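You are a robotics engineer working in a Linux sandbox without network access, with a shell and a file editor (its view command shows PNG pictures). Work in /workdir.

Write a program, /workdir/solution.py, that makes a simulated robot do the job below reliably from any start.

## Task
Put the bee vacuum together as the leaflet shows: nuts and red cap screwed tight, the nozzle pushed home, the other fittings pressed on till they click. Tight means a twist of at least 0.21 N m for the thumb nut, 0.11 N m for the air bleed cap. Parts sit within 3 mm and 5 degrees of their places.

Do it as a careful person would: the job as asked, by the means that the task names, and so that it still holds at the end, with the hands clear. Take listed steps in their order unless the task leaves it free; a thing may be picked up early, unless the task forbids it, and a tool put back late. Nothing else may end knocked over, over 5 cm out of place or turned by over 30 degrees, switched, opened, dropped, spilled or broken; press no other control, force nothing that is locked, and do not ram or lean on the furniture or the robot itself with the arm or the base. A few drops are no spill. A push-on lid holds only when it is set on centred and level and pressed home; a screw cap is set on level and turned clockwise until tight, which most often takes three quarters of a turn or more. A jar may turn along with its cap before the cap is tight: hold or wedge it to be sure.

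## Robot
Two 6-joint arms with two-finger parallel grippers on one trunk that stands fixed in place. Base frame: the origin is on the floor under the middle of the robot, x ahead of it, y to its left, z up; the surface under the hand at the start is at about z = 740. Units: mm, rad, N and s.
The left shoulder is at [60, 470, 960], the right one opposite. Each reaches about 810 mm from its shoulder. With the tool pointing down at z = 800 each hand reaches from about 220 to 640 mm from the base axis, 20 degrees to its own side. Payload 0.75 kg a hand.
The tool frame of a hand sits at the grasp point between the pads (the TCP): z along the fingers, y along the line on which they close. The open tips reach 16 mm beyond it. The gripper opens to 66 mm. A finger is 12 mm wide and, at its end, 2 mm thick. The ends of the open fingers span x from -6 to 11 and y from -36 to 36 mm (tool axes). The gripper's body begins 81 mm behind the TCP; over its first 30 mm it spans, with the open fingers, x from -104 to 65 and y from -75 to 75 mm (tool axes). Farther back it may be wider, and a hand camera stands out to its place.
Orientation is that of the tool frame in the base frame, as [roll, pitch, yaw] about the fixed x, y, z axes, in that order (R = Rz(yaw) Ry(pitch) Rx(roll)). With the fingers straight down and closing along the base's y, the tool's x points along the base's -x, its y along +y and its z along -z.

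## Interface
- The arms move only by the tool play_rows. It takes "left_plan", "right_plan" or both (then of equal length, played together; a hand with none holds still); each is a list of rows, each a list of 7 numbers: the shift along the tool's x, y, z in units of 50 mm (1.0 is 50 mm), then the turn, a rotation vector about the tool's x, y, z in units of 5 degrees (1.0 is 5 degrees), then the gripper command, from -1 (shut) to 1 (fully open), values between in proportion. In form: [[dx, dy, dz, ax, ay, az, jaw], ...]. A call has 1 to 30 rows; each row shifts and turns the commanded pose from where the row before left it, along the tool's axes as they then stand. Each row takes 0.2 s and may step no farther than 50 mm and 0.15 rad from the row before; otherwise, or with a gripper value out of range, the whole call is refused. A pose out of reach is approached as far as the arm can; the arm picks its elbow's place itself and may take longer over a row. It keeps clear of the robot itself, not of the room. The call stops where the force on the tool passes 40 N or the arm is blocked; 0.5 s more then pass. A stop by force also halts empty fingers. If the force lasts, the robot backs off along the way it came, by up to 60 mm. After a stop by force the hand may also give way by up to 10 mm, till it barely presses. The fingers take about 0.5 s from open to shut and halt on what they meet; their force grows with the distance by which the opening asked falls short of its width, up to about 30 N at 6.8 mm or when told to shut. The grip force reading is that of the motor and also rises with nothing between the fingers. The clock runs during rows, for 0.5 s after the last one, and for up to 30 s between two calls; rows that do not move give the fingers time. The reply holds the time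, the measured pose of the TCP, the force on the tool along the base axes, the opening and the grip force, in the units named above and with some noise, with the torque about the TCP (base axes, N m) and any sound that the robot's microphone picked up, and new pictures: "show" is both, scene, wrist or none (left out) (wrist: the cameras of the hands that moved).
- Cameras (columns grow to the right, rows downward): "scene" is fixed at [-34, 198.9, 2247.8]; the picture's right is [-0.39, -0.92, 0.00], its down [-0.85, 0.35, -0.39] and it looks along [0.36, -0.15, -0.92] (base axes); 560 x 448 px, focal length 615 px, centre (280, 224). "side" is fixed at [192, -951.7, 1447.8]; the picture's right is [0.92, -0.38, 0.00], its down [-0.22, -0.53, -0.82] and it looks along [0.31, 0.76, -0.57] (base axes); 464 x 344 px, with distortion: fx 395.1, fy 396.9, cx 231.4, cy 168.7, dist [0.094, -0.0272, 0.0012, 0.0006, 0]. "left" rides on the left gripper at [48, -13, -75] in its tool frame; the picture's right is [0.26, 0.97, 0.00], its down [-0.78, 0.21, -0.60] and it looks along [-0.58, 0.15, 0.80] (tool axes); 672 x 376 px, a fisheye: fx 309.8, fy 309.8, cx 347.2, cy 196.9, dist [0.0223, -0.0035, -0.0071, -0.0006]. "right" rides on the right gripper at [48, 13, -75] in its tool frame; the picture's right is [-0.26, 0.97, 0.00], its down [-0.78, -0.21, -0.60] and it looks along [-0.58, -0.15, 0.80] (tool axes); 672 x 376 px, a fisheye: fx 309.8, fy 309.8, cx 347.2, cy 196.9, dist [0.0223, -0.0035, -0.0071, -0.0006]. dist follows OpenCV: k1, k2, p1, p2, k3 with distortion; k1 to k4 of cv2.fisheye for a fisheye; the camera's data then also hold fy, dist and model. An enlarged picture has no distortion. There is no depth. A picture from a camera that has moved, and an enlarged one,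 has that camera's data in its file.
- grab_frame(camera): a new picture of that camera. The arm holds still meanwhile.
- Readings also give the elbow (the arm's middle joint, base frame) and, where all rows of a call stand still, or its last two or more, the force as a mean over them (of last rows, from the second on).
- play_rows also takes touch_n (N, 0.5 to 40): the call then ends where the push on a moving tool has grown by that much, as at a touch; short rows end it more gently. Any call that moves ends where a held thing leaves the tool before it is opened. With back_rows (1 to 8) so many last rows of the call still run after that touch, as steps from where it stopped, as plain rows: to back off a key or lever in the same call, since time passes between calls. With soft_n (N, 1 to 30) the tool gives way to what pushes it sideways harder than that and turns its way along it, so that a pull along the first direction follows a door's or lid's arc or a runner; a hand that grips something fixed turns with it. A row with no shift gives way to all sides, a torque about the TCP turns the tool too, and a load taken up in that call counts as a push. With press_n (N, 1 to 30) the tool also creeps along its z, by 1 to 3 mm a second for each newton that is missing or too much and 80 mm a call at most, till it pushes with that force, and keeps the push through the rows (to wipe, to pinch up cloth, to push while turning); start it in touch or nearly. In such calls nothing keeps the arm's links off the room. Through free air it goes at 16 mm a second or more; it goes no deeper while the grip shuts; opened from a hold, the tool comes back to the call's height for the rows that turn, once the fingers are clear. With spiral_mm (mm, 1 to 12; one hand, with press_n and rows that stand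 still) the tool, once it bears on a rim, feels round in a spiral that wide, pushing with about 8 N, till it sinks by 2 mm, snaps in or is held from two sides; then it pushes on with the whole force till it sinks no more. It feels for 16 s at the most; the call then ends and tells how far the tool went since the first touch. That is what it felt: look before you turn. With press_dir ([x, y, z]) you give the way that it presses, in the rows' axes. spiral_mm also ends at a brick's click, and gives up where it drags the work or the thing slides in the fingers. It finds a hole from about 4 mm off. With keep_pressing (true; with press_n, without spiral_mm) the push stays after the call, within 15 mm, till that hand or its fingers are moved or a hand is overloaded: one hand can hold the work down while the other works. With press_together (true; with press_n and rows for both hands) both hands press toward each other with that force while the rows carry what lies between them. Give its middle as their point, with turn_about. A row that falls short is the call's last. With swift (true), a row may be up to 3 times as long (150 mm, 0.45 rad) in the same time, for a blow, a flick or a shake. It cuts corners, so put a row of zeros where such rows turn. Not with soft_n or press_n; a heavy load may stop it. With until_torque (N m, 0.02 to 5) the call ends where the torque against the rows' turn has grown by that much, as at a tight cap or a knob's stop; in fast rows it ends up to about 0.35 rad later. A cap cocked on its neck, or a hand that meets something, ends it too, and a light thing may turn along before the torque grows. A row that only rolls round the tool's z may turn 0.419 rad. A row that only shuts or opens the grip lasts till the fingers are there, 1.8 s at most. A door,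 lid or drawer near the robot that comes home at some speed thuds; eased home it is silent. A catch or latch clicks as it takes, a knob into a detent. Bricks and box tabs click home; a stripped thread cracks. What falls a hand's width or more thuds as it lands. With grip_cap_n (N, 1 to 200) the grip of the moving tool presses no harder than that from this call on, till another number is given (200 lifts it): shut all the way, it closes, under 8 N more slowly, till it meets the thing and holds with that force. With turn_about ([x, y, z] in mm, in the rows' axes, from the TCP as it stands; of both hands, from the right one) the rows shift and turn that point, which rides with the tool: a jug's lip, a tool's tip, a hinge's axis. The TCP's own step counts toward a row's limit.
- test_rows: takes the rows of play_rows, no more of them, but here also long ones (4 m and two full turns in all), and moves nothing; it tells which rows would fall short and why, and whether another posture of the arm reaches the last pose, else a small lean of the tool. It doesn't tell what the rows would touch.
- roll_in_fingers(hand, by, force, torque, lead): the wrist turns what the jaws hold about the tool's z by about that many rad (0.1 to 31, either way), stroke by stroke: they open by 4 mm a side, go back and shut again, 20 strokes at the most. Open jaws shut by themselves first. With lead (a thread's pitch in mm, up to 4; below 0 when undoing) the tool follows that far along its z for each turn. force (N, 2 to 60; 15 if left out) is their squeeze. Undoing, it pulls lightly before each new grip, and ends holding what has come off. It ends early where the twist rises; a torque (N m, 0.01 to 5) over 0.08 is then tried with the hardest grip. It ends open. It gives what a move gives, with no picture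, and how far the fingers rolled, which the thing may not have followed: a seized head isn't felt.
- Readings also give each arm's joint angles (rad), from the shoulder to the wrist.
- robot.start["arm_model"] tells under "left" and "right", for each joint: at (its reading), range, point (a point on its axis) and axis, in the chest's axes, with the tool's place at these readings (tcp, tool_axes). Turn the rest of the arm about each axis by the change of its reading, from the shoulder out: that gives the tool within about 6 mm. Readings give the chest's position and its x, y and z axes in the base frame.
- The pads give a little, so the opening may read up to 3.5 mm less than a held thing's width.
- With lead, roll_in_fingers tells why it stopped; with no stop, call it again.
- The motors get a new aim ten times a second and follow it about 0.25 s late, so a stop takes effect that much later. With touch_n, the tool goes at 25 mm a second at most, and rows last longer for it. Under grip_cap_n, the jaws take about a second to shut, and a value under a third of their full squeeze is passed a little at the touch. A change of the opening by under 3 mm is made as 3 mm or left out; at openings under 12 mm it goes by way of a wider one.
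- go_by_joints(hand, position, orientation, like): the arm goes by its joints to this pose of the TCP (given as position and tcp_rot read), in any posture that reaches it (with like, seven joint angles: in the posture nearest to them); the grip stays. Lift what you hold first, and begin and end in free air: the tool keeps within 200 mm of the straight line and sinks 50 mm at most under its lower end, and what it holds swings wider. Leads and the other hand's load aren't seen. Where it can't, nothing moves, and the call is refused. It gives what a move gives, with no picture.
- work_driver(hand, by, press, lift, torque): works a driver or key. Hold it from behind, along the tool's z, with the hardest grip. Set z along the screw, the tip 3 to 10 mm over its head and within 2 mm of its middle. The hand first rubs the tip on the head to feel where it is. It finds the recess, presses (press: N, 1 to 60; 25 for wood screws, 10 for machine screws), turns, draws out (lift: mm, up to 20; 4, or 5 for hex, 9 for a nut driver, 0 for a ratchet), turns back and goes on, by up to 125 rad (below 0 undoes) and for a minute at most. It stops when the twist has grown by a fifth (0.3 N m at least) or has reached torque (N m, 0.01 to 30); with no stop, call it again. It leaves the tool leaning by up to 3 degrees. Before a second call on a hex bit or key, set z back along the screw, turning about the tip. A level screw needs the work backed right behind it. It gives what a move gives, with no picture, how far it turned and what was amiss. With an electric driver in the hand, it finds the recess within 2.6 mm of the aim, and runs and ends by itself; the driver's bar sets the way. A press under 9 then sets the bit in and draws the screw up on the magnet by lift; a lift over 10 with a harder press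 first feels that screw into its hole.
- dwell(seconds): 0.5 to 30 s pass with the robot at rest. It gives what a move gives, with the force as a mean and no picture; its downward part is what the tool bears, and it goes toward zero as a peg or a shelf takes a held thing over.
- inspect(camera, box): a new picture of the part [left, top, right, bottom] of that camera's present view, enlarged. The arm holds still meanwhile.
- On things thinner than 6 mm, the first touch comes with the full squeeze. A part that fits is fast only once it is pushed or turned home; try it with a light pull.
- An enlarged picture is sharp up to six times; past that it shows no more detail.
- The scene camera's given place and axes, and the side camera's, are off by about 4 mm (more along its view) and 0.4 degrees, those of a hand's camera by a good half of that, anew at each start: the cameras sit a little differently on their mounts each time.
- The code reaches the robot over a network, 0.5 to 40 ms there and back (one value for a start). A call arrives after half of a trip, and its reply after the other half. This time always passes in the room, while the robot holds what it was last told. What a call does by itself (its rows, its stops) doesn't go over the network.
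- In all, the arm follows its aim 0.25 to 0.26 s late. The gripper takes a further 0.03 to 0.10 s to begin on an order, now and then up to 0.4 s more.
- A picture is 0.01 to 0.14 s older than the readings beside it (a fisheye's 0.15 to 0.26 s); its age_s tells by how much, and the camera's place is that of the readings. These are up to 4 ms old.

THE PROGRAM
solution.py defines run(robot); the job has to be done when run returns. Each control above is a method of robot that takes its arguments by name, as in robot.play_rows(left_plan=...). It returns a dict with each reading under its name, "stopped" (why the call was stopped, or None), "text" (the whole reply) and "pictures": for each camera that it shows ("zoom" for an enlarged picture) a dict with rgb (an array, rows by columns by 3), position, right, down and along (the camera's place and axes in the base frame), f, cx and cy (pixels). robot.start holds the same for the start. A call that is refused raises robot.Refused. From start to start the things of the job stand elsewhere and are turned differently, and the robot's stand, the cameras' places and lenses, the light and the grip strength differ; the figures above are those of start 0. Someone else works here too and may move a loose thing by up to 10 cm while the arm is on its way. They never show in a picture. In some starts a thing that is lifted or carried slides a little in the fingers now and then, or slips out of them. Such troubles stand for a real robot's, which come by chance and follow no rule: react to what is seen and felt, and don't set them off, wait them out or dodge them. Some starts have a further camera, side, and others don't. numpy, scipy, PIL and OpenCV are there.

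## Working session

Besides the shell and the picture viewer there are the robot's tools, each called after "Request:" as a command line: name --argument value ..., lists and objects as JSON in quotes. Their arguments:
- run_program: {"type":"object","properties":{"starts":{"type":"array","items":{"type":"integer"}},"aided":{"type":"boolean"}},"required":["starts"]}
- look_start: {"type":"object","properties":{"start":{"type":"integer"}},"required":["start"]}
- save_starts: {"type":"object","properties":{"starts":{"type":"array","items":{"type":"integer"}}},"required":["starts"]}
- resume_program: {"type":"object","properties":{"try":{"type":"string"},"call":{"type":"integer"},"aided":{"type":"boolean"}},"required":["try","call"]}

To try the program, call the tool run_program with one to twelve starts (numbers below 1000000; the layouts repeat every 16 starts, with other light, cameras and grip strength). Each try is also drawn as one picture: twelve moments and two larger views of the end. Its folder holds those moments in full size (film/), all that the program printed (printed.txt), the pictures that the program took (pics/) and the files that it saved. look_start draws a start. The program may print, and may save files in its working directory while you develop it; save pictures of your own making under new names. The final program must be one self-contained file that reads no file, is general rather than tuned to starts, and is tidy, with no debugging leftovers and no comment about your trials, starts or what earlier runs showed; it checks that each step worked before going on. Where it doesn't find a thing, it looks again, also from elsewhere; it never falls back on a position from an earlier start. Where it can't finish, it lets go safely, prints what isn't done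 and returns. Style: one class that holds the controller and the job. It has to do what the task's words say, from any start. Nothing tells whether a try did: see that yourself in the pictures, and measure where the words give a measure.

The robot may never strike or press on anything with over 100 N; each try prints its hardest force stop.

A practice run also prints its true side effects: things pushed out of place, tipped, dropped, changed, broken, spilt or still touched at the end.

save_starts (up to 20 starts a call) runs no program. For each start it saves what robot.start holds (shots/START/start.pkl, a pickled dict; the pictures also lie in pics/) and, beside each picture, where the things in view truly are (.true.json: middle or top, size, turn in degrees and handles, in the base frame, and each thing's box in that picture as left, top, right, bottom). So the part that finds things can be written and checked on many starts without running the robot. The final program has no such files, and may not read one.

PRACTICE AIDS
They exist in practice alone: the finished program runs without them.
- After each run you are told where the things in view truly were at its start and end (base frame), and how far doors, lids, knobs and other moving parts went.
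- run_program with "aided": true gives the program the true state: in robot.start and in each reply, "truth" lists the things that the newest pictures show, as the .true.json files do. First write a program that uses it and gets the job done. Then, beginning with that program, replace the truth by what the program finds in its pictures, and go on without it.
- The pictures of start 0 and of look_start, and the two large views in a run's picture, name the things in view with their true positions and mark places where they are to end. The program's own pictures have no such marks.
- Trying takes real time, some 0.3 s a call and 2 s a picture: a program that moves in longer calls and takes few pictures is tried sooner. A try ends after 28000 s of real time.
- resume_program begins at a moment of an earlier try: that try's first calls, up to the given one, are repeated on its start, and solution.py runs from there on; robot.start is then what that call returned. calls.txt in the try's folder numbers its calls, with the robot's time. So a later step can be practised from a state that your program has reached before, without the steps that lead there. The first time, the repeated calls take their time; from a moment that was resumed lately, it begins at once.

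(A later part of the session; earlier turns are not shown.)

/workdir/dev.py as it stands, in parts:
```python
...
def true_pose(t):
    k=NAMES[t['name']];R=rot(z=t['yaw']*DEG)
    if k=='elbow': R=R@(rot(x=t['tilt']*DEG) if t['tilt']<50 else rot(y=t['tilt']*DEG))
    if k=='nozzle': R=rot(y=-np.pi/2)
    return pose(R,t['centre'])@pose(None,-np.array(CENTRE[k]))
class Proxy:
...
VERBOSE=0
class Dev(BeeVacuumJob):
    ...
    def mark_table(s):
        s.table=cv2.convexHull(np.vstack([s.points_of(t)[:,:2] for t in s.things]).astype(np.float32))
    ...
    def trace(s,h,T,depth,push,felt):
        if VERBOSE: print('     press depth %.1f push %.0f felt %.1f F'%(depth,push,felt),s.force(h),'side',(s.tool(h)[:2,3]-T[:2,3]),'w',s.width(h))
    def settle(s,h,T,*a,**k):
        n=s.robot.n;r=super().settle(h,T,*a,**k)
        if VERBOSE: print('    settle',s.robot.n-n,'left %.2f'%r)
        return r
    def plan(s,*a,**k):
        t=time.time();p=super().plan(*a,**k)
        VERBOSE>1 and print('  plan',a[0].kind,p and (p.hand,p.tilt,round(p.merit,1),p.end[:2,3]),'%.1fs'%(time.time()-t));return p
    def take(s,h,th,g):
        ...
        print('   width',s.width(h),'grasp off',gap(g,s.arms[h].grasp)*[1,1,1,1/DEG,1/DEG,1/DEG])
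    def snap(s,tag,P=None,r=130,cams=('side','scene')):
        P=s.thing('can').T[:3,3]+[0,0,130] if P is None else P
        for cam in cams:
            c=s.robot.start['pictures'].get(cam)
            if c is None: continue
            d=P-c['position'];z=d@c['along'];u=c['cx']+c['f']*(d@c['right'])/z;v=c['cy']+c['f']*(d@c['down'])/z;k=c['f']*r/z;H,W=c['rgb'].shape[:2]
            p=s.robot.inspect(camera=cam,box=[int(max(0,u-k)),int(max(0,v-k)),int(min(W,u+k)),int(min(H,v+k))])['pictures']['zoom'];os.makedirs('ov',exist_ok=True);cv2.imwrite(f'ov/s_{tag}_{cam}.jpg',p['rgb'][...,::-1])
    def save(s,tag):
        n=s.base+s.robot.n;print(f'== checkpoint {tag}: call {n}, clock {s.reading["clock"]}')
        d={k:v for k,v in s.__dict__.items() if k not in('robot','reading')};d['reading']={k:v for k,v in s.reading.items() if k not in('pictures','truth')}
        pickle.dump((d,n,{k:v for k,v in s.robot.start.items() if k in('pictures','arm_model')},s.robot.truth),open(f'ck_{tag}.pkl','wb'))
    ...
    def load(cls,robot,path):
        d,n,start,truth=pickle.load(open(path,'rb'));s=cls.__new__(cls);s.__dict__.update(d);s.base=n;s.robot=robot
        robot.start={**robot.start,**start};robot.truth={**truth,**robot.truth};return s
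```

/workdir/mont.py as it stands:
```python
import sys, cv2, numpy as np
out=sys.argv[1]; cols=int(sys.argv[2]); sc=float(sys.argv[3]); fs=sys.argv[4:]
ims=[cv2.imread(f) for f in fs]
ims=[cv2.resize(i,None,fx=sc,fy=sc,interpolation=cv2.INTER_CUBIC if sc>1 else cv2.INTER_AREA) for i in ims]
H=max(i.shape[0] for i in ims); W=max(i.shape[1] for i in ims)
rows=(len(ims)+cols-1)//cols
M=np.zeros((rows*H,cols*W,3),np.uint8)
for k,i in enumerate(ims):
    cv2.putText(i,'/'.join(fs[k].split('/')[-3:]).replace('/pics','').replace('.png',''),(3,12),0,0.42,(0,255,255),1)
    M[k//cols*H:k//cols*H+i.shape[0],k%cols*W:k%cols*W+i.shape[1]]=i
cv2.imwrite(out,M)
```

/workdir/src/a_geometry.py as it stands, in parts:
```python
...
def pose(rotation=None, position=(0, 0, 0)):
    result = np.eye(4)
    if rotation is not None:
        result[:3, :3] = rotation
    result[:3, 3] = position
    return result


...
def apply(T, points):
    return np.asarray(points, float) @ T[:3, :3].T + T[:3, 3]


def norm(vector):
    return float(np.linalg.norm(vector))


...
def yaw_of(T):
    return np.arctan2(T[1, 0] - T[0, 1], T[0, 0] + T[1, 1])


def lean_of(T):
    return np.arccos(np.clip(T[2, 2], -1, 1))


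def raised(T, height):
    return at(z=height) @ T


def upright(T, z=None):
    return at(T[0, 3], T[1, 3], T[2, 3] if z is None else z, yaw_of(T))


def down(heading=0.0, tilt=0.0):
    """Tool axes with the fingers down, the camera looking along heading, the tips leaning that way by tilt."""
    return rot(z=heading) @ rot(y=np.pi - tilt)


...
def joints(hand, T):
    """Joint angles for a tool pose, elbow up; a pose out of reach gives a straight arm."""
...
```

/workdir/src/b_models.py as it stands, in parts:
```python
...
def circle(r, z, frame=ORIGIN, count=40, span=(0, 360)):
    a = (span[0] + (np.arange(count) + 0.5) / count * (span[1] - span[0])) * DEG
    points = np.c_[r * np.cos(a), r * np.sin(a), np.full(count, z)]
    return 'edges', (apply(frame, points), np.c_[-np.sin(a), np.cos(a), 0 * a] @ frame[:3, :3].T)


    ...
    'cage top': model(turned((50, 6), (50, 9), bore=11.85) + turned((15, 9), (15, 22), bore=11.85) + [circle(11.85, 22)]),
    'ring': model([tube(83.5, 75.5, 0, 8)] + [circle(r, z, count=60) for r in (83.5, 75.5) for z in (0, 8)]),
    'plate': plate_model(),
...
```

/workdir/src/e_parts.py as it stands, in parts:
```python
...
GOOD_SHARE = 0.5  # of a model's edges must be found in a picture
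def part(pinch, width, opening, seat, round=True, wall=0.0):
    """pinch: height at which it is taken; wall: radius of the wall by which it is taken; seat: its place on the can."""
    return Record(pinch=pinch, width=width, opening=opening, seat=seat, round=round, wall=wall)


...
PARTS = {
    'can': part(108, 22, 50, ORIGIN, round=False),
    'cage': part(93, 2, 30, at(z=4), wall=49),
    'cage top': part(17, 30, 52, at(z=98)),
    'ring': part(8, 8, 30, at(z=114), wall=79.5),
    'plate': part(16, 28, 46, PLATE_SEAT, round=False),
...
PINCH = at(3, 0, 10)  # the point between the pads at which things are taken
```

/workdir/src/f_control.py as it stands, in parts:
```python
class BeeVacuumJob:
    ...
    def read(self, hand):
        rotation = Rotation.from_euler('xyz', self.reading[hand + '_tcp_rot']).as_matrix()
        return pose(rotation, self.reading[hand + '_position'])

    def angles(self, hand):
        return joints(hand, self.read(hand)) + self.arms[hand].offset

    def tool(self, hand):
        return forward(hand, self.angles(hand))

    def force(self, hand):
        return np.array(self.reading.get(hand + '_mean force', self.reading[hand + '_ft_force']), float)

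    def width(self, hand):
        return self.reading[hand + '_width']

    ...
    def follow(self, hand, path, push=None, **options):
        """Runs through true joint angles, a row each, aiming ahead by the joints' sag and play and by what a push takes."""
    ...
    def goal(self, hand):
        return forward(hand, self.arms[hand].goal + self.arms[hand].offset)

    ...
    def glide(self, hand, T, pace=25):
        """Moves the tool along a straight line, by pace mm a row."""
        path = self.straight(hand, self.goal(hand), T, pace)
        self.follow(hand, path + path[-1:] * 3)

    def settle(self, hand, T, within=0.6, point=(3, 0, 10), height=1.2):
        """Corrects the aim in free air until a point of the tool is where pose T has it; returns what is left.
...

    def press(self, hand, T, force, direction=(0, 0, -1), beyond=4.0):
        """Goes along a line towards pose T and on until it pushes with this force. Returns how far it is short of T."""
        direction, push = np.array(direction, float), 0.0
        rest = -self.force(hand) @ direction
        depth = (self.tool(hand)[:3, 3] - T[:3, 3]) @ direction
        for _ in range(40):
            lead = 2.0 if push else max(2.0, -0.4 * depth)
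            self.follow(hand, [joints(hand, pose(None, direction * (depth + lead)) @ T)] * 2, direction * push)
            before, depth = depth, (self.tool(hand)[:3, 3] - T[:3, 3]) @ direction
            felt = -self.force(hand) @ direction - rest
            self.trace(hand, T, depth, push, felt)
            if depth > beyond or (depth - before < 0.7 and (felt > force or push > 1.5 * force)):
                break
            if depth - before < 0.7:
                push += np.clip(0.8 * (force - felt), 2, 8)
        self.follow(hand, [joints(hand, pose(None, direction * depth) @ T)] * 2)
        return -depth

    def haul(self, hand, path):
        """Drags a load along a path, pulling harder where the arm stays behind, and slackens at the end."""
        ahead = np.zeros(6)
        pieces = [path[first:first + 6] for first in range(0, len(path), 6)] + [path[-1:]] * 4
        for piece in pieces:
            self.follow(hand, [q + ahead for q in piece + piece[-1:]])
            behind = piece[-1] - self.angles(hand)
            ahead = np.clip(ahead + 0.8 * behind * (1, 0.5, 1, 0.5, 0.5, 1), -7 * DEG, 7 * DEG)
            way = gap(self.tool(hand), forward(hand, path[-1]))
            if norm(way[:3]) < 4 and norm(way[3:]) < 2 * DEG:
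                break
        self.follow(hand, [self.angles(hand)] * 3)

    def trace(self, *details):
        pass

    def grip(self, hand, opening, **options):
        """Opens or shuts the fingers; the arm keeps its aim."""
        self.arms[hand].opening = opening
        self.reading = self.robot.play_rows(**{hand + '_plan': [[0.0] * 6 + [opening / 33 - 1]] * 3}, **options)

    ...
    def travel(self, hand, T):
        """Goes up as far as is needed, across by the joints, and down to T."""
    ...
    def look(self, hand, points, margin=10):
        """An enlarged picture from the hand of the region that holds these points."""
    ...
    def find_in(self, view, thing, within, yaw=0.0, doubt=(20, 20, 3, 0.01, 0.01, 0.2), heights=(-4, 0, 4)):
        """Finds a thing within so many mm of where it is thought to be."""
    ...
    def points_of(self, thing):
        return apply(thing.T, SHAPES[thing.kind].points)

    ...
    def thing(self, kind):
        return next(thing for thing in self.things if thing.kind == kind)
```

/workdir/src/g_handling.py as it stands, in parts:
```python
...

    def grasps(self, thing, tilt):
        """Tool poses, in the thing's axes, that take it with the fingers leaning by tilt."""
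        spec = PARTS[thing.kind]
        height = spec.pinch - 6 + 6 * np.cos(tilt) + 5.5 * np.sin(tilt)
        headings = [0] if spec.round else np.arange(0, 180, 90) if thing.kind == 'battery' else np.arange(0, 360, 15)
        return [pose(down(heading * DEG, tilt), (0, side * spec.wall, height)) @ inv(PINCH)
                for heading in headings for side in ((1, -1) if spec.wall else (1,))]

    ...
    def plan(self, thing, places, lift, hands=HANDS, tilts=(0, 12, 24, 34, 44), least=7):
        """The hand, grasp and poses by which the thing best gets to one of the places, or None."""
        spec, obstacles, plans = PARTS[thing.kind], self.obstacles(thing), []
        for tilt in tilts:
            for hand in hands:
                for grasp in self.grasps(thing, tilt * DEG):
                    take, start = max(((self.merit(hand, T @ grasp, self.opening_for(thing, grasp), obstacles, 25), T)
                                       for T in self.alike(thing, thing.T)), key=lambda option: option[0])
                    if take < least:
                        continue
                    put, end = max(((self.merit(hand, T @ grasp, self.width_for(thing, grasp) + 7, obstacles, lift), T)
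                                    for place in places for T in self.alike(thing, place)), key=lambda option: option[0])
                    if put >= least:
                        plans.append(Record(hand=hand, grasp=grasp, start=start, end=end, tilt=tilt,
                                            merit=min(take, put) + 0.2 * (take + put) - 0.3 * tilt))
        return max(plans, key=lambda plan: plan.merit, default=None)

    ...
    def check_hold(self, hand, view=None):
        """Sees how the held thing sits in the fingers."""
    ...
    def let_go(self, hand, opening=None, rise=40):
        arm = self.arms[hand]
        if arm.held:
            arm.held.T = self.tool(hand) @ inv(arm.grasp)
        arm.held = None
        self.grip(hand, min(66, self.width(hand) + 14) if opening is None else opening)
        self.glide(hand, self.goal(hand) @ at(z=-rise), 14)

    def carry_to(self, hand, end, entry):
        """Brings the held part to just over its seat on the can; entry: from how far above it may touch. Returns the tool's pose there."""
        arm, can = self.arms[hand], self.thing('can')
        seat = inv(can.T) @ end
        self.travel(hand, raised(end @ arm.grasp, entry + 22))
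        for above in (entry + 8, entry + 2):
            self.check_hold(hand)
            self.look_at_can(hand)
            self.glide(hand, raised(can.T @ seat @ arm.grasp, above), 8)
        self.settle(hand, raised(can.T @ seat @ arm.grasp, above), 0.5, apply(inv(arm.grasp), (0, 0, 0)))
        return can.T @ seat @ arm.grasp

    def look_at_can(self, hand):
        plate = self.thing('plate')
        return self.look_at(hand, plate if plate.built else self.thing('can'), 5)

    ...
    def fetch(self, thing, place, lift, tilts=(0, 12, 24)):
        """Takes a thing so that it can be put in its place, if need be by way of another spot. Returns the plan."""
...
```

View /workdir/v/a.png

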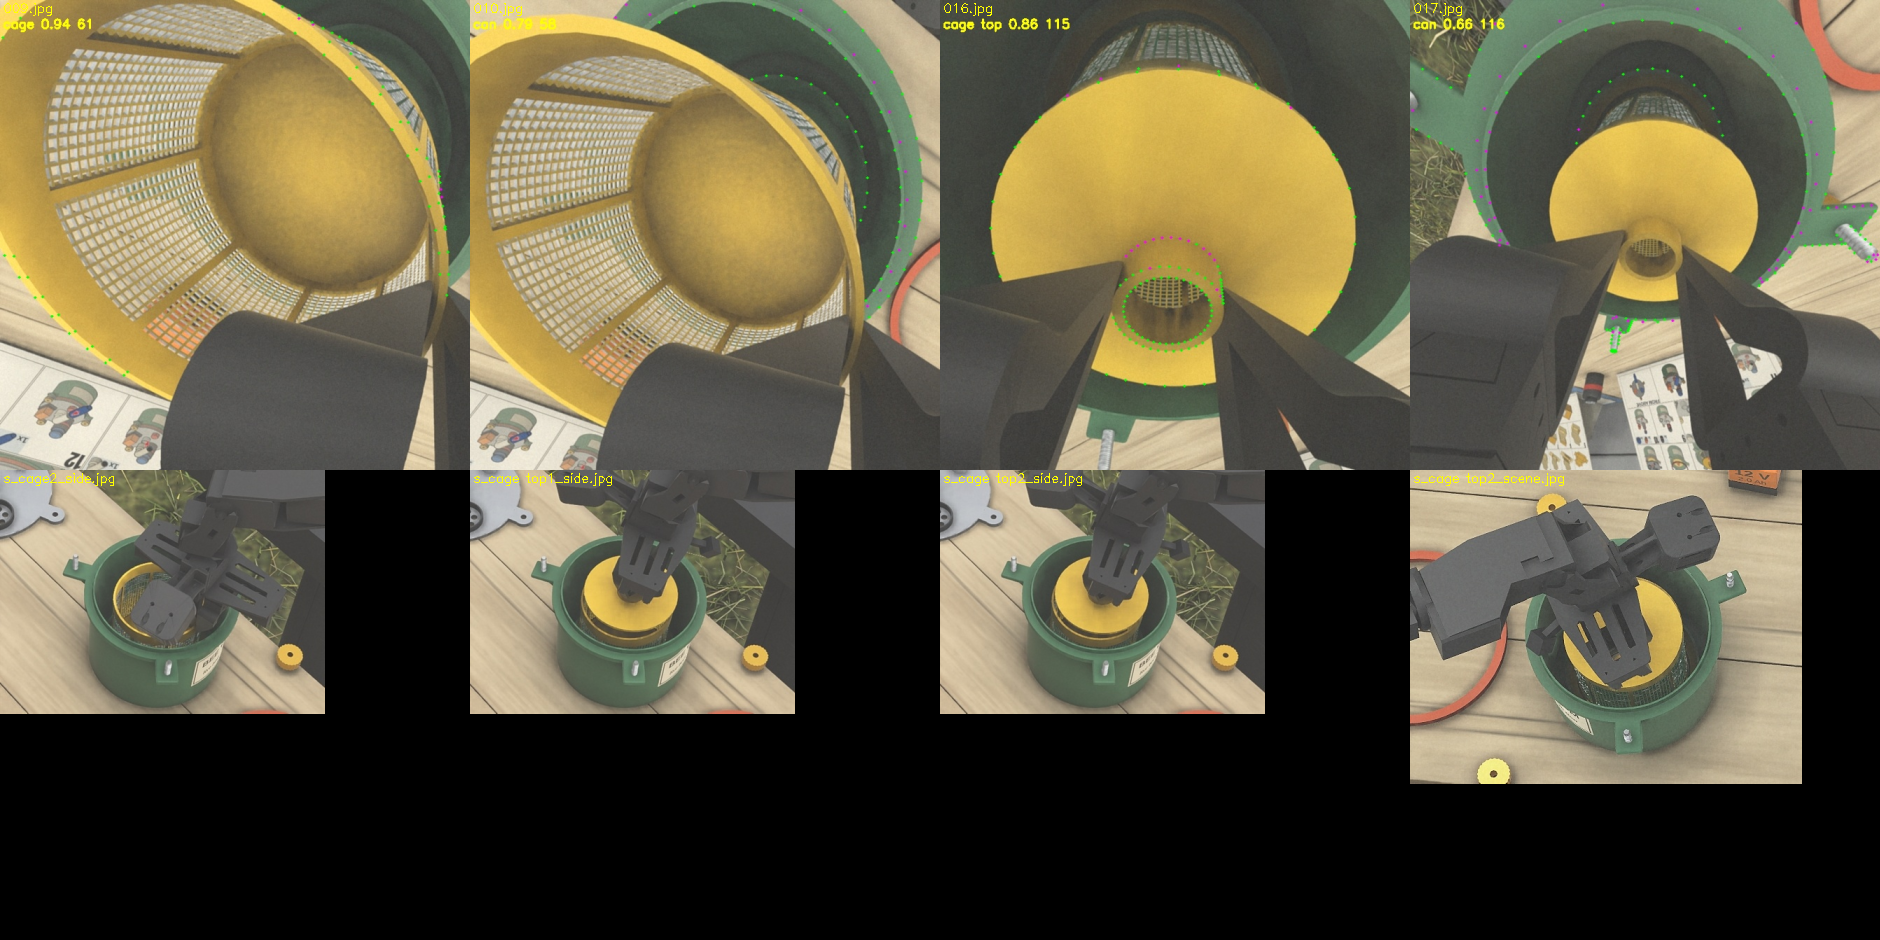

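```bash
cd /workdir; python3 - <<'EOF'
p='src/f_control.py';s=open(p).read()
a=s.index("    def press(");b=s.index("    def haul(")
s=s[:a]+'''    def press(self, hand, T, force, direction=(0, 0, -1), beyond=4.0):
        """Goes along a line towards pose T and on until it pushes with this force. Returns how far it is short of T."""
        direction, push, aside = np.array(direction, float), 0.0, np.zeros(3)
        rest = -self.force(hand) @ direction
        depth = (apply(self.tool(hand), PINCH[:3, 3]) - apply(T, PINCH[:3, 3])) @ direction
        for _ in range(40):
            lead = 2.0 if push else max(2.0, -0.3 * depth)
            self.follow(hand, [joints(hand, pose(None, aside + direction * (depth + lead)) @ T)] * 2, direction * push)
            miss = apply(T, PINCH[:3, 3]) - apply(self.tool(hand), PINCH[:3, 3])
            before, depth = depth, -miss @ direction
            felt = -self.force(hand) @ direction - rest
            self.trace(hand, T, depth, push, felt)
            if depth > beyond or (depth - before < 0.7 and (felt > force or push > 1.5 * force)):
                break
            if depth - before < 0.7:
                push += np.clip(0.8 * (force - felt), 2, 8)
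            elif not push:
                aside += 0.6 * (miss + depth * direction)
        self.follow(hand, [joints(hand, pose(None, aside + direction * depth) @ T)] * 2)
        return -depth

'''+s[b:]
open(p,'w').write(s)

p='src/g_handling.py';s=open(p).read()
a=s.index("    def carry_to(");b=s.index("    def look_at_can")
s=s[:a]+'''    def line_up(self, hand, seat, above):
        """Holds the part so far over its seat on the can, by what the hand's camera sees of both. Returns the tool's pose at the seat."""
        arm, can = self.arms[hand], self.thing('can')
        for _ in range(3):
            self.check_hold(hand)
            self.look_at_can(hand)
            T = can.T @ seat @ arm.grasp
            far = norm(self.tool(hand)[:3, 3] - raised(T, above)[:3, 3])
            if far > 2:
                self.glide(hand, raised(T, above), 8)
            if far < 12:
                break
        self.settle(hand, raised(T, above), 0.5, apply(inv(arm.grasp), (0, 0, 0)))
        return T

    def measure(self, hand, thing):
        """Sees a part that has been put on, together with the can. Returns its pose on the can, or None."""
        can = self.thing('can')
        self.look_at_can(hand)
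        found = self.find_in(self.look(hand, self.points_of(thing), 8), thing, 5, 0 if PARTS[thing.kind].round else 0.1,
                             (5, 5, 5, 0.1, 0.1, 0.1))
        if found.share < GOOD_SHARE:
            return None
        thing.T = found.T
        return inv(can.T) @ found.T

'''+s[b:]
open(p,'w').write(s)
p='src/e_parts.py';s=open(p).read()
s=s.replace("at(z=4), wall=49","at(z=6), wall=49").replace("at(z=98)","at(z=100)")
open(p,'w').write(s)
p='dev.py';s=open(p).read()
s=s.replace("""        if VERBOSE: print('     press depth %.1f push %.0f felt %.1f F'%(depth,push,felt),s.force(h),'side',(s.tool(h)[:2,3]-T[:2,3]),'w',s.width(h))""",
"""        if VERBOSE: print('     press d %.1f push %.0f felt %.1f side'%(depth,push,felt),(s.tool(h)[:2,3]-T[:2,3]).round(1),s.force(h)[:2].round(0))""")
s=s.replace("    def snap(s","""    def measure(s,h,th):
        r=super().measure(h,th);print('   measured',th.kind,None if r is None else (r[:3,3].round(2),'lean %.1f'%(lean_of(r)/DEG)));return r
    def rel(s,*kinds):
        s.robot.grab_frame(camera='scene');C=true_pose(s.robot.truth['can'][0])
        for k in kinds:
            for t in s.robot.truth[k]:
                r=inv(C)@true_pose({**t,'tilt':t['tilt'] if k=='elbow' else 0})
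                if norm(r[:2,3])<200: print('   TRUE on can',k,r[:3,3].round(1),'tilt',t['tilt'],'yaw %.0f'%(yaw_of(r)/DEG))
    def snap(s""")
open(p,'w').write(s)
EOF
grep -n "inspect" runs/017_start4/calls.txt | sed -n 1,14p | tr '\n' ';'
cat > solution.py <<'EOF'
exec(open('/workdir/dev.py').read())
def run(robot):
    global VERBOSE
    s=Dev.load(Proxy(robot),'/workdir/runs/015_start4/ck_moved.pkl');VERBOSE=0;s.mark_table()
    can=s.thing('can')
    for kind,entry in(('cage',118),('cage top',6)):
        th=s.thing(kind);seat=PARTS[kind].seat
        if kind=='cage top': seat=upright(inv(can.T)@s.thing('cage').T)@at(z=94)
        p=s.fetch(th,can.T@seat,entry+22);h=p.hand;seat=inv(can.T)@p.end;VERBOSE=1
        s.travel(h,raised(p.end@s.arms[h].grasp,entry+22))
        T=s.line_up(h,seat,entry+3)
        if entry>50:
            s.glide(h,raised(T,22),12);T=s.line_up(h,seat,17)
        print('short',s.press(h,T,4 if kind=='cage' else 20,beyond=8));s.snap(kind+'2')
        s.let_go(h,s.width(h)+8,60);th.built=True;s.measure(h,th);s.rel(kind);s.save(kind)
EOF
```

```text
7:7 22.9 s inspect;8:8 23.0 s inspect;10:10 27.9 s inspect;13:13 36.2 s inspect;15:15 42.0 s inspect;17:17 46.9 s inspect;19:19 53.6 s inspect;22:22 66.9 s inspect;23:23 67.0 s inspect;25:25 73.3 s inspect;28:28 83.0 s inspect;30:30 90.2 s inspect;32:32 95.8 s inspect;35:35 104.2 s inspect;
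```

Request:
resume_program --try "015_start4" --call 50 --aided true

```text
start 4: the program ran to its end; ended at 287 s after 145 calls; force stops 0; side effects: none; picture: runs/018_start4/film.png
truly, at the start (base frame, mm): vacuum can middle [392.0, -127.0, 808.0], turned -173.0 degrees; mesh catch cage middle [659.0, 71.0, 790.0], turned -175.0 degrees; seal ring middle [392.0, 157.0, 744.0], turned -83.0 degrees; vacuum top plate middle [388.0, -362.0, 753.0], turned -87.0 degrees; fan filter middle [411.0, 303.0, 749.0], turned 109.0 degrees; suction nozzle middle [450.0, -534.0, 765.0], turned -90.0 degrees; catch cage top middle [570.0, 236.0, 751.0], turned -72.0 degrees; thumb nut middle [527.0, 50.0, 748.0], turned 92.0 degrees; thumb nut middle [456.0, 396.0, 748.0], turned -51.0 degrees; thumb nut middle [268.0, 64.0, 748.0], turned -101.0 degrees; air bleed cap middle [554.0, 350.0, 748.0], turned -16.0 degrees; fan motor middle [684.0, -578.0, 777.0], turned 127.0 degrees; exhaust muffler middle [356.0, -574.0, 753.0], turned -10.0 degrees; battery pack middle [583.0, -134.0, 765.0], turned -6.0 degrees; inlet elbow middle [524.0, -667.0, 761.0], turned 33.0 degrees
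truly, at the end (base frame, mm): vacuum can middle [384.0, -56.0, 808.0], turned -150.0 degrees; mesh catch cage middle [379.0, -45.0, 796.0], turned 141.0 degrees; seal ring middle [392.0, 157.0, 744.0], turned -83.0 degrees; vacuum top plate middle [388.0, -362.0, 753.0], turned -87.0 degrees; fan filter middle [411.0, 303.0, 749.0], turned 109.0 degrees; suction nozzle middle [450.0, -534.0, 765.0], turned -90.0 degrees; catch cage top middle [379.0, -45.0, 851.0], turned -109.0 degrees; thumb nut middle [527.0, 50.0, 748.0], turned 92.0 degrees; thumb nut middle [456.0, 396.0, 748.0], turned -51.0 degrees; thumb nut middle [268.0, 64.0, 748.0], turned -101.0 degrees; air bleed cap middle [554.0, 350.0, 748.0], turned -16.0 degrees; fan motor middle [684.0, -578.0, 777.0], turned 127.0 degrees; exhaust muffler middle [356.0, -574.0, 753.0], turned -10.0 degrees; battery pack middle [583.0, -134.0, 765.0], turned -6.0 degrees; inlet elbow middle [524.0, -667.0, 761.0], turned 33.0 degrees
   settle 10 left 2.91
    fit ov011 cage 0.94 n60 [382.5 -39.8 765.3] lean 0.1
    fit ov012 can 0.80 n32 [381.7 -40.6 739.8] lean 0.3
    settle 10 left 0.71
     press d -10.3 push 0 felt 2.1 side [ 0.4 -0.4] [ 0. -0.]
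     press d -6.2 push 0 felt 1.1 side [0.1 0.1] [-1.  1.]
     press d -2.1 push 0 felt 1.0 side [-0.3  0.8] [ 1. -1.]
     press d -0.2 push 0 felt 2.8 side [-0.3  0.5] [-1.  3.]
     press d 0.1 push 0 felt 3.7 side [ 1.2 -0.7] [-3.  6.]
     press d 0.6 push 2 felt 10.8 side [ 1.9 -0.7] [0. 1.]
short -0.5793877069419295
    fit ov013 can 0.64 n60 [381.9 -41.  739.8] lean 0.2
    fit ov014 cage 0.96 n112 [383.4 -42.  745.7] lean 0.2
   measured cage (array([-0.84,  1.59,  5.91]), 'lean 0.2')
   TRUE on can cage [-1.2  1.5  6. ] tilt 0 yaw -69
== checkpoint cage: call 146, clock 234.9
 take cage top left at [569.62 238.54] tilt 12 clock 234.9
    fit ov015 cage top 0.93 n158 [572.4 239.7 737.5] lean 0.4
    fit ov016 cage top 0.85 n137 [572.1 239.7 738. ] lean 0.4
    settle 1 left 0.84
    settle 2 left 1.03
    fit ov017 cage top 0.87 n119 [572.  241.6 761.8] lean 0.7
   width 28.6 grasp off [-0.01 -0.19 -1.01 -0.62 -0.53  0.1 ]
    fit ov018 cage top 0.86 n118 [385.8 -39.9 871.3] lean 1.1
    fit ov019 can 0.72 n126 [380.3 -39.8 740.4] lean 0.2
    fit ov020 cage top 0.87 n119 [384.2 -37.6 849.8] lean 1.2
    fit ov021 can 0.64 n106 [380.3 -40.  740.4] lean 0.3
    settle 10 left 1.44
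     press d -5.4 push 0 felt 1.4 side [-0.7 -0.5] [ 1. -0.]
     press d -3.9 push 0 felt -0.3 side [-0.3 -0.4] [ 1. -0.]
     press d -2.4 push 0 felt -1.0 side [-0. -0.] [ 1. -1.]
     press d -1.6 push 0 felt -0.2 side [-0.2  0.1] [ 1. -1.]
     press d -1.1 push 0 felt -0.5 side [0.1 0.1] [ 1. -1.]
     press d -0.4 push 8 felt 9.3 side [ 0.5 -0. ] [-1.  1.]
     press d -0.4 push 8 felt 9.2 side [ 0.5 -0. ] [-1.  1.]
  [133 play_rows] heard: snap
     press d 0.7 push 16 felt 16.7 side [0.8 0.1] [ 2. -5.]
     press d 0.7 push 16 felt 16.8 side [0.8 0.3] [ 2. -2.]
     press d 0.7 push 19 felt 15.3 side [0.7 0.5] [ 1. -1.]
     press d 0.8 push 22 felt 18.7 side [0.6 0.6] [-1. -1.]
     press d 0.8 push 24 felt 22.5 side [0.8 0.5] [ 1. -1.]
short -0.797710240062429
    fit ov022 can 0.83 n204 [380.5 -39.8 740.5] lean 0.2
    fit ov023 cage top 0.88 n142 [382.5 -39.5 840.1] lean 0.3
   measured cage top (array([-1.82,  0.75, 99.58]), 'lean 0.3')
   TRUE on can cage top [ -1.2   1.5 100. ] tilt 0 yaw 41
== checkpoint cage top: call 195, clock 287.0
```

```bash
cd /workdir
python3 - <<'EOF'
p='src/e_parts.py';s=open(p).read()
s=s.replace("'ring': part(8, 8, 30","'ring': part(9, 8, 30")
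open(p,'w').write(s)
p='dev.py';s=open(p).read()
s=s.replace("""        n=s.robot.n;r=super().settle(h,T,*a,**k)
""","""        n=s.robot.n;s.settling=T;r=super().settle(h,T,*a,**k);s.settling=None
""")
s=s.replace("    def snap(s","""    settling=None
    def follow(s,h,path,*a,**k):
        if s.settling is None or VERBOSE<2: return super().follow(h,path,*a,**k)
        q0=s.angles(h);g0=s.arms[h].goal.copy();l0=s.arms[h].lag.copy();want=joints(h,s.settling)-q0;super().follow(h,path,*a,**k)
        print('      want',want/DEG,'cmd',(s.arms[h].goal-g0)/DEG,'got',(s.angles(h)-q0)/DEG,'miss',(s.settling[:3,3]-s.tool(h)[:3,3]).round(1),'lag',l0[:3].round(1))
    def snap(s""")
s=s.replace("VERBOSE>1 and print('  plan'","VERBOSE>2 and print('  plan'")
open(p,'w').write(s)
EOF
cat > solution.py <<'EOF'
exec(open('/workdir/dev.py').read())
def run(robot):
    global VERBOSE
    s=Dev.load(Proxy(robot),'/workdir/runs/018_start4/ck_cage top.pkl');VERBOSE=2
    can=s.thing('can')
    for kind,entry in(('ring',24),):
        th=s.thing(kind);seat=PARTS[kind].seat
        p=s.fetch(th,can.T@seat,entry+22);h=p.hand;seat=inv(can.T)@p.end
        s.travel(h,raised(p.end@s.arms[h].grasp,entry+12))
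        T=s.line_up(h,seat,entry+3);T=s.line_up(h,seat,9);s.snap(kind+'1');print(s.angles(h));s.save('ringover')
        print('short',s.press(h,T,3,beyond=3));s.snap(kind+'2')
        s.let_go(h,s.width(h)+8,80);th.built=True;s.measure(h,th);s.rel(kind);s.snap(kind+'3');s.save(kind)
EOF
```

```text
(no output)
```

Request:
resume_program --try "018_start4" --call 195 --aided true

```text
start 4: the program crashed; ended at 287 s after 0 calls; force stops 0; side effects: none; picture: runs/019_start4/film.png
truly, at the start (base frame, mm): vacuum can middle [392.0, -127.0, 808.0], turned -173.0 degrees; mesh catch cage middle [659.0, 71.0, 790.0], turned -175.0 degrees; seal ring middle [392.0, 157.0, 744.0], turned -83.0 degrees; vacuum top plate middle [388.0, -362.0, 753.0], turned -87.0 degrees; fan filter middle [411.0, 303.0, 749.0], turned 109.0 degrees; suction nozzle middle [450.0, -534.0, 765.0], turned -90.0 degrees; catch cage top middle [570.0, 236.0, 751.0], turned -72.0 degrees; thumb nut middle [527.0, 50.0, 748.0], turned 92.0 degrees; thumb nut middle [456.0, 396.0, 748.0], turned -51.0 degrees; thumb nut middle [268.0, 64.0, 748.0], turned -101.0 degrees; air bleed cap middle [554.0, 350.0, 748.0], turned -16.0 degrees; fan motor middle [684.0, -578.0, 777.0], turned 127.0 degrees; exhaust muffler middle [356.0, -574.0, 753.0], turned -10.0 degrees; battery pack middle [583.0, -134.0, 765.0], turned -6.0 degrees; inlet elbow middle [524.0, -667.0, 761.0], turned 33.0 degrees
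truly, at the end (base frame, mm): vacuum can middle [384.0, -56.0, 808.0], turned -150.0 degrees; mesh catch cage middle [379.0, -45.0, 796.0], turned 141.0 degrees; seal ring middle [392.0, 157.0, 744.0], turned -83.0 degrees; vacuum top plate middle [388.0, -362.0, 753.0], turned -87.0 degrees; fan filter middle [411.0, 303.0, 749.0], turned 109.0 degrees; suction nozzle middle [450.0, -534.0, 765.0], turned -90.0 degrees; catch cage top middle [379.0, -45.0, 851.0], turned -109.0 degrees; thumb nut middle [527.0, 50.0, 748.0], turned 92.0 degrees; thumb nut middle [456.0, 396.0, 748.0], turned -51.0 degrees; thumb nut middle [268.0, 64.0, 748.0], turned -101.0 degrees; air bleed cap middle [554.0, 350.0, 748.0], turned -16.0 degrees; fan motor middle [684.0, -578.0, 777.0], turned 127.0 degrees; exhaust muffler middle [356.0, -574.0, 753.0], turned -10.0 degrees; battery pack middle [583.0, -134.0, 765.0], turned -6.0 degrees; inlet elbow middle [524.0, -667.0, 761.0], turned 33.0 degrees
Traceback (most recent call last):
  File "solution.py", line 8, in run
    p=s.fetch(th,can.T@seat,entry+22);h=p.hand;seat=inv(can.T)@p.end
  File "/workdir/job.py", line 1091, in fetch
RuntimeError: no hand can bring the ring to its place
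```

```bash
cd /workdir; cut -c1-220 runs/019_start4/printed.txt
```

```text
Traceback (most recent call last):
  File "solution.py", line 8, in run
    p=s.fetch(th,can.T@seat,entry+22);h=p.hand;seat=inv(can.T)@p.end
  File "/workdir/job.py", line 1091, in fetch
RuntimeError: no hand can bring the ring to its place
```

```bash
cd /workdir; cat > dry.py <<'EOF'
"""runs solution.py until its first robot call (catches planning/syntax errors cheaply)"""
import runpy,os
class Stop(BaseException): pass
class R:
    class Refused(Exception): pass
    start={}
    def __getattr__(s,n):
        def f(**k): raise Stop(n)
        return f
os.makedirs('/tmp/dry',exist_ok=True);os.chdir('/tmp/dry')
try: runpy.run_path('/workdir/solution.py')['run'](R())
except Stop as e: print('ok, first call',e)
EOF
sed -i 's/p=s.fetch(th,can.T@seat,entry+22);h=p.hand;seat=inv(can.T)@p.end/p=s.fetch(th,raised(can.T@seat,7),entry+22);h=p.hand;seat=inv(can.T)@raised(p.end,-7)/' solution.py; python3 dry.py
```

```text
 take ring left at [394.74 161.33] tilt 0 clock 287.0
ok, first call play_rows
```

Request:
resume_program --try "018_start4" --call 195 --aided true

```text
start 4: the program ran to its end; ended at 330 s after 45 calls; force stops 0; side effects: none; picture: runs/020_start4/film.png
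truly, at the start (base frame, mm): vacuum can middle [392.0, -127.0, 808.0], turned -173.0 degrees; mesh catch cage middle [659.0, 71.0, 790.0], turned -175.0 degrees; seal ring middle [392.0, 157.0, 744.0], turned -83.0 degrees; vacuum top plate middle [388.0, -362.0, 753.0], turned -87.0 degrees; fan filter middle [411.0, 303.0, 749.0], turned 109.0 degrees; suction nozzle middle [450.0, -534.0, 765.0], turned -90.0 degrees; catch cage top middle [570.0, 236.0, 751.0], turned -72.0 degrees; thumb nut middle [527.0, 50.0, 748.0], turned 92.0 degrees; thumb nut middle [456.0, 396.0, 748.0], turned -51.0 degrees; thumb nut middle [268.0, 64.0, 748.0], turned -101.0 degrees; air bleed cap middle [554.0, 350.0, 748.0], turned -16.0 degrees; fan motor middle [684.0, -578.0, 777.0], turned 127.0 degrees; exhaust muffler middle [356.0, -574.0, 753.0], turned -10.0 degrees; battery pack middle [583.0, -134.0, 765.0], turned -6.0 degrees; inlet elbow middle [524.0, -667.0, 761.0], turned 33.0 degrees
truly, at the end (base frame, mm): vacuum can middle [384.0, -56.0, 808.0], turned -150.0 degrees; mesh catch cage middle [379.0, -45.0, 796.0], turned 141.0 degrees; seal ring middle [376.0, -45.0, 859.0], turned -75.0 degrees; vacuum top plate middle [388.0, -362.0, 753.0], turned -87.0 degrees; fan filter middle [411.0, 303.0, 749.0], turned 109.0 degrees; suction nozzle middle [450.0, -534.0, 765.0], turned -90.0 degrees; catch cage top middle [379.0, -45.0, 851.0], turned -109.0 degrees; thumb nut middle [527.0, 50.0, 748.0], turned 92.0 degrees; thumb nut middle [456.0, 396.0, 748.0], turned -51.0 degrees; thumb nut middle [268.0, 64.0, 748.0], turned -101.0 degrees; air bleed cap middle [554.0, 350.0, 748.0], turned -16.0 degrees; fan motor middle [684.0, -578.0, 777.0],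 turned 127.0 degrees; exhaust muffler middle [356.0, -574.0, 753.0], turned -10.0 degrees; battery pack middle [583.0, -134.0, 765.0], turned -6.0 degrees; inlet elbow middle [524.0, -667.0, 761.0], turned 33.0 degrees
1 -0.07  0.1  -0.01 -0.08  0.03] miss [-0.1 -0.2 -1.2] lag [ 1.  1. -1.]
    settle 2 left 0.07
      want [-0.35  0.31  0.21  0.55 -0.23 -0.14] cmd [-0.16  0.37  0.07  0.    0.    0.  ] got [ 0.04  0.3   0.57 -0.14 -0.34  0.1 ] miss [ 1.  -2.3  1.3] lag [ 1.   1.  -0.5]
      want [-0.4   0.01 -0.36  0.69  0.11 -0.24] cmd [-0.16  0.   -0.29  0.    0.    0.  ] got [-0.08  0.16 -0.22  0.02  0.17 -0.16] miss [ 1.  -1.6  1.8] lag [-1.   1.   0.9]
      want [-0.32 -0.15 -0.15  0.67 -0.05 -0.08] cmd [-0.32 -0.15 -0.15  0.67 -0.05 -0.08] got [-0.36  0.01 -0.53  0.53  0.21 -0.02] miss [-0.6  1.2 -0.2] lag [-1.  1. -1.]
      want [ 0.03 -0.16  0.38  0.15 -0.26 -0.06] cmd [0.09 0.   0.17 0.   0.   0.  ] got [ 0.02 -0.09  0.31  0.15 -0.16  0.22] miss [0.1 0.  0.3] lag [-1.  -0.2 -1. ]
    settle 4 left 0.15
    fit ov002 ring 0.95 n20 [398.3 159.8 765.8] lean 1.0
   width 5.6 grasp off [ 1.03 -0.56 -0.09 -0.59  0.42  0.39]
    fit ov003 ring 0.95 n18 [380.3 -39.3 899.6] lean 1.2
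    fit ov004 can 0.78 n66 [380.5 -40.5 740.8] lean 0.1
    fit ov005 ring 0.95 n19 [383.  -39.2 883. ] lean 0.6
    fit ov006 can 0.75 n51 [380.5 -40.5 740.8] lean 0.1
      want [-0.06 -0.28  1.2  -0.48 -0.77  0.07] cmd [-0.06 -0.28  1.2  -0.48 -0.77  0.07] got [ 0.   -0.05  0.81 -0.55 -0.4   0.18] miss [-0.2 -0.4  0.2] lag [ 1.  1. -1.]
    settle 1 left 0.46
    fit ov007 ring 0.90 n19 [380.4 -39.8 881.3] lean 0.2
    fit ov008 can 0.75 n46 [379.9 -40.7 740.8] lean 0.1
    fit ov009 ring 0.86 n18 [378.  -38.6 860.5] lean 0.3
    fit ov010 can 0.68 n23 [380.7 -39.9 741.1] lean 0.2
      want [ 0.05 -0.03 -0.37 -0.15  0.02 -0.3 ] cmd [ 0.    0.   -0.53  0.    0.    0.  ] got [ 0.04  0.48 -1.5  -0.26  0.75  0.11] miss [-0.2  1.1 -0.8] lag [ 1.  1. -1.]
      want [ 0.01 -0.51  1.13  0.11 -0.73 -0.4 ] cmd [0.07 0.   0.1  0.   0.   0.  ] got [-0.01 -0.02  0.36  0.08 -0.26 -0.28] miss [-0.1  0.6  0.9] lag [ 1.  1. -1.]
    settle 2 left 0.52
[-0.89  0.92  0.7   0.01  1.54 -0.36]
== checkpoint ringover: call 227, clock 321.0
     press d -6.1 push 0 felt -0.9 side [ 0.1 -0.7] [-0. -1.]
     press d -1.2 push 0 felt 4.9 side [0.7 0.1] [ 3. -3.]
     press d -1.2 push 0 felt 6.5 side [0.7 0.1] [ 1. -1.]
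short 1.192475512190299
    fit ov011 can 0.88 n90 [380.8 -40.2 739.9] lean 0.3
    fit ov012 ring 0.96 n55 [379.7 -40.1 855.1] lean 0.3
   measured ring (array([  0.93,  -0.6 , 115.26]), 'lean 0.3')
   TRUE on can ring [  1.4  -0.  115. ] tilt 0 yaw 75
== checkpoint ring: call 240, clock 329.4
```

```bash
cd /workdir; cut -c1-220 runs/020_start4/printed.txt | head -30
```

```text
 take ring left at [394.74 161.33] tilt 0 clock 287.0
    fit ov000 ring 0.94 n82 [394.4 160.9 739.7] lean 0.2
    fit ov001 ring 0.96 n43 [394.9 160.9 738. ] lean 0.1
      want [ 0.11  0.16 -0.01  0.69 -0.42 -0.46] cmd [ 0.35  0.   -0.15  0.    0.    0.  ] got [ 0.06  0.12 -0.18 -0.02 -0.07 -0.32] miss [ 1.1  1.9 -1. ] lag [-1.  1.  1.]
      want [ 0.04  0.04  0.18  0.71 -0.35 -0.13] cmd [0.29 0.   0.   0.   0.   0.  ] got [ 0.31 -0.07  0.1  -0.01 -0.08  0.03] miss [-0.1 -0.2 -1.2] lag [ 1.  1. -1.]
    settle 2 left 0.07
      want [-0.35  0.31  0.21  0.55 -0.23 -0.14] cmd [-0.16  0.37  0.07  0.    0.    0.  ] got [ 0.04  0.3   0.57 -0.14 -0.34  0.1 ] miss [ 1.  -2.3  1.3] lag [ 1.   1.  -0.5]
      want [-0.4   0.01 -0.36  0.69  0.11 -0.24] cmd [-0.16  0.   -0.29  0.    0.    0.  ] got [-0.08  0.16 -0.22  0.02  0.17 -0.16] miss [ 1.  -1.6  1.8] lag [-1.   1.   0.9]
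      want [-0.32 -0.15 -0.15  0.67 -0.05 -0.08] cmd [-0.32 -0.15 -0.15  0.67 -0.05 -0.08] got [-0.36  0.01 -0.53  0.53  0.21 -0.02] miss [-0.6  1.2 -0.2] lag [-1.  1. -1.]
      want [ 0.03 -0.16  0.38  0.15 -0.26 -0.06] cmd [0.09 0.   0.17 0.   0.   0.  ] got [ 0.02 -0.09  0.31  0.15 -0.16  0.22] miss [0.1 0.  0.3] lag [-1.  -0.2 -1. ]
    settle 4 left 0.15
    fit ov002 ring 0.95 n20 [398.3 159.8 765.8] lean 1.0
   width 5.6 grasp off [ 1.03 -0.56 -0.09 -0.59  0.42  0.39]
    fit ov003 ring 0.95 n18 [380.3 -39.3 899.6] lean 1.2
    fit ov004 can 0.78 n66 [380.5 -40.5 740.8] lean 0.1
    fit ov005 ring 0.95 n19 [383.  -39.2 883. ] lean 0.6
    fit ov006 can 0.75 n51 [380.5 -40.5 740.8] lean 0.1
      want [-0.06 -0.28  1.2  -0.48 -0.77  0.07] cmd [-0.06 -0.28  1.2  -0.48 -0.77  0.07] got [ 0.   -0.05  0.81 -0.55 -0.4   0.18] miss [-0.2 -0.4  0.2] lag [ 1.  1. -1.]
    settle 1 left 0.46
    fit ov007 ring 0.90 n19 [380.4 -39.8 881.3] lean 0.2
    fit ov008 can 0.75 n46 [379.9 -40.7 740.8] lean 0.1
    fit ov009 ring 0.86 n18 [378.  -38.6 860.5] lean 0.3
    fit ov010 can 0.68 n23 [380.7 -39.9 741.1] lean 0.2
      want [ 0.05 -0.03 -0.37 -0.15  0.02 -0.3 ] cmd [ 0.    0.   -0.53  0.    0.    0.  ] got [ 0.04  0.48 -1.5  -0.26  0.75  0.11] miss [-0.2  1.1 -0.8] lag [ 1.  1. -1.]
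      want [ 0.01 -0.51  1.13  0.11 -0.73 -0.4 ] cmd [0.07 0.   0.1  0.   0.   0.  ] got [-0.01 -0.02  0.36  0.08 -0.26 -0.28] miss [-0.1  0.6  0.9] lag [ 1.  1. -1.]
    settle 2 left 0.52
[-0.89  0.92  0.7   0.01  1.54 -0.36]
== checkpoint ringover: call 227, clock 321.0
     press d -6.1 push 0 felt -0.9 side [ 0.1 -0.7] [-0. -1.]
     press d -1.2 push 0 felt 4.9 side [0.7 0.1] [ 3. -3.]
```

```bash
cd /workdir/runs/020_start4/ov; python3 ../../../mont.py ../../../v/a.png 4 0.7 001.jpg 007.jpg 010.jpg 012.jpg s_ring1_side.jpg s_ring2_side.jpg s_ring3_side.jpg s_ring3_scene.jpg; python3 -c "
import cv2;i=cv2.imread('/workdir/v/a.png');cv2.imwrite('/workdir/v/a.png',i[:790])"
```

```text
(no output)
```

View /workdir/v/a.png

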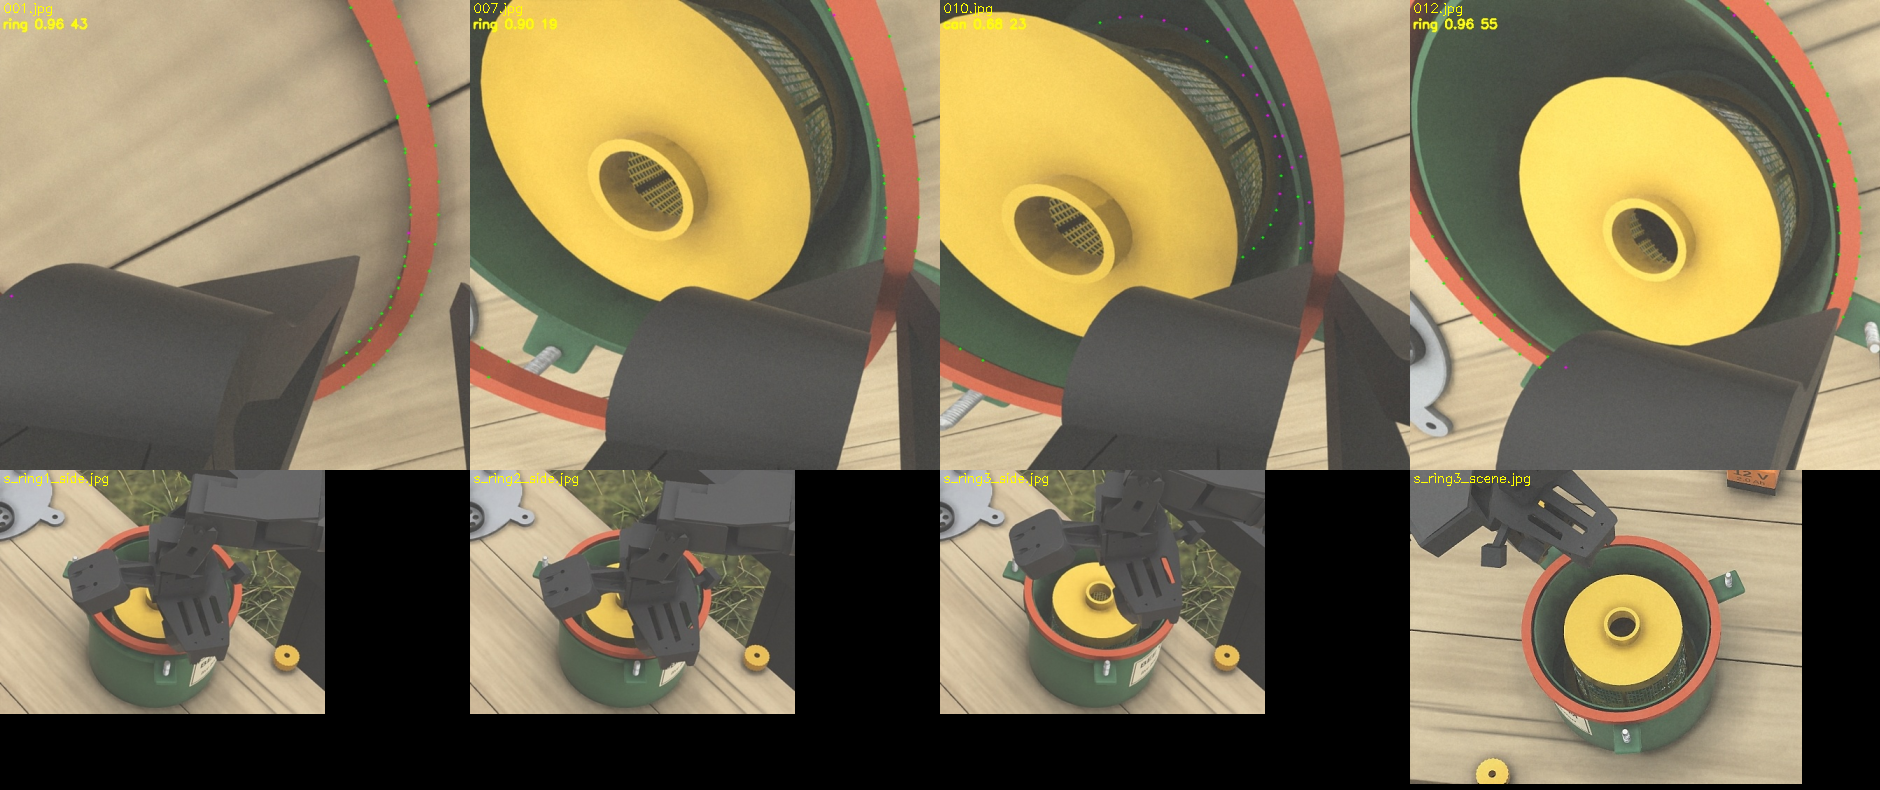

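```bash
cd /workdir
python3 - <<'EOF'
p='src/g_handling.py';s=open(p).read()
s=s.replace("def grasps(self, thing, tilt):","def grasps(self, hand, thing, tilt):")
s=s.replace("""(0, side * spec.wall, height)) @ inv(PINCH)
                for heading in headings for side in ((1, -1) if spec.wall else (1,))]""","""(0, -SIDE[hand] * spec.wall, height)) @ inv(PINCH) for heading in headings]""")
s=s.replace("self.grasps(thing, tilt * DEG)","self.grasps(hand, thing, tilt * DEG)")
open(p,'w').write(s)
p='src/b_models.py';s=open(p).read()
s=s.replace("[circle(r, z, count=60) for r in (83.5, 75.5)","[circle(r, z, count=120) for r in (83.5, 75.5)")
open(p,'w').write(s)
EOF
python3 -c "
exec(open('/workdir/dev.py').read())
g=pose(down(0,0),(0,-79.5,9))@inv(PINCH);print(inv(g)[:3,3])"
cat > solution.py <<'EOF'
exec(open('/workdir/dev.py').read())
def run(robot):
    global VERBOSE
    s=Dev.load(Proxy(robot),'/workdir/runs/020_start4/ck_ring.pkl');VERBOSE=1
    can=s.thing('can');h='left'
    s.grip(h,0);T=s.goal(h);T[:2,3]=s.tool(h)[:2,3];T[2,3]=can.T[2,3]+123+16
    s.glide(h,raised(T,8));s.settle(h,raised(T,8));print('short',s.press(h,T,24));s.glide(h,raised(T,60));s.rel('ring')
    for kind,entry in(('plate',14),):
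        th=s.thing(kind);seat=PARTS[kind].seat
        p=s.fetch(th,can.T@seat,entry+22);h=p.hand;seat=inv(can.T)@p.end
        s.travel(h,raised(p.end@s.arms[h].grasp,entry+22))
        T=s.line_up(h,seat,entry+3);s.snap(kind+'1');print(s.angles(h));s.save('plateover')
        print('short',s.press(h,T,22,beyond=5));s.snap(kind+'2')
        s.let_go(h,s.width(h)+8,80);s.measure(h,th);th.built=True;s.rel(kind,'ring');s.snap(kind+'3');s.save(kind)
EOF
python3 dry.py
```

```text
[ 3.  79.5 19. ]
ok, first call play_rows
```

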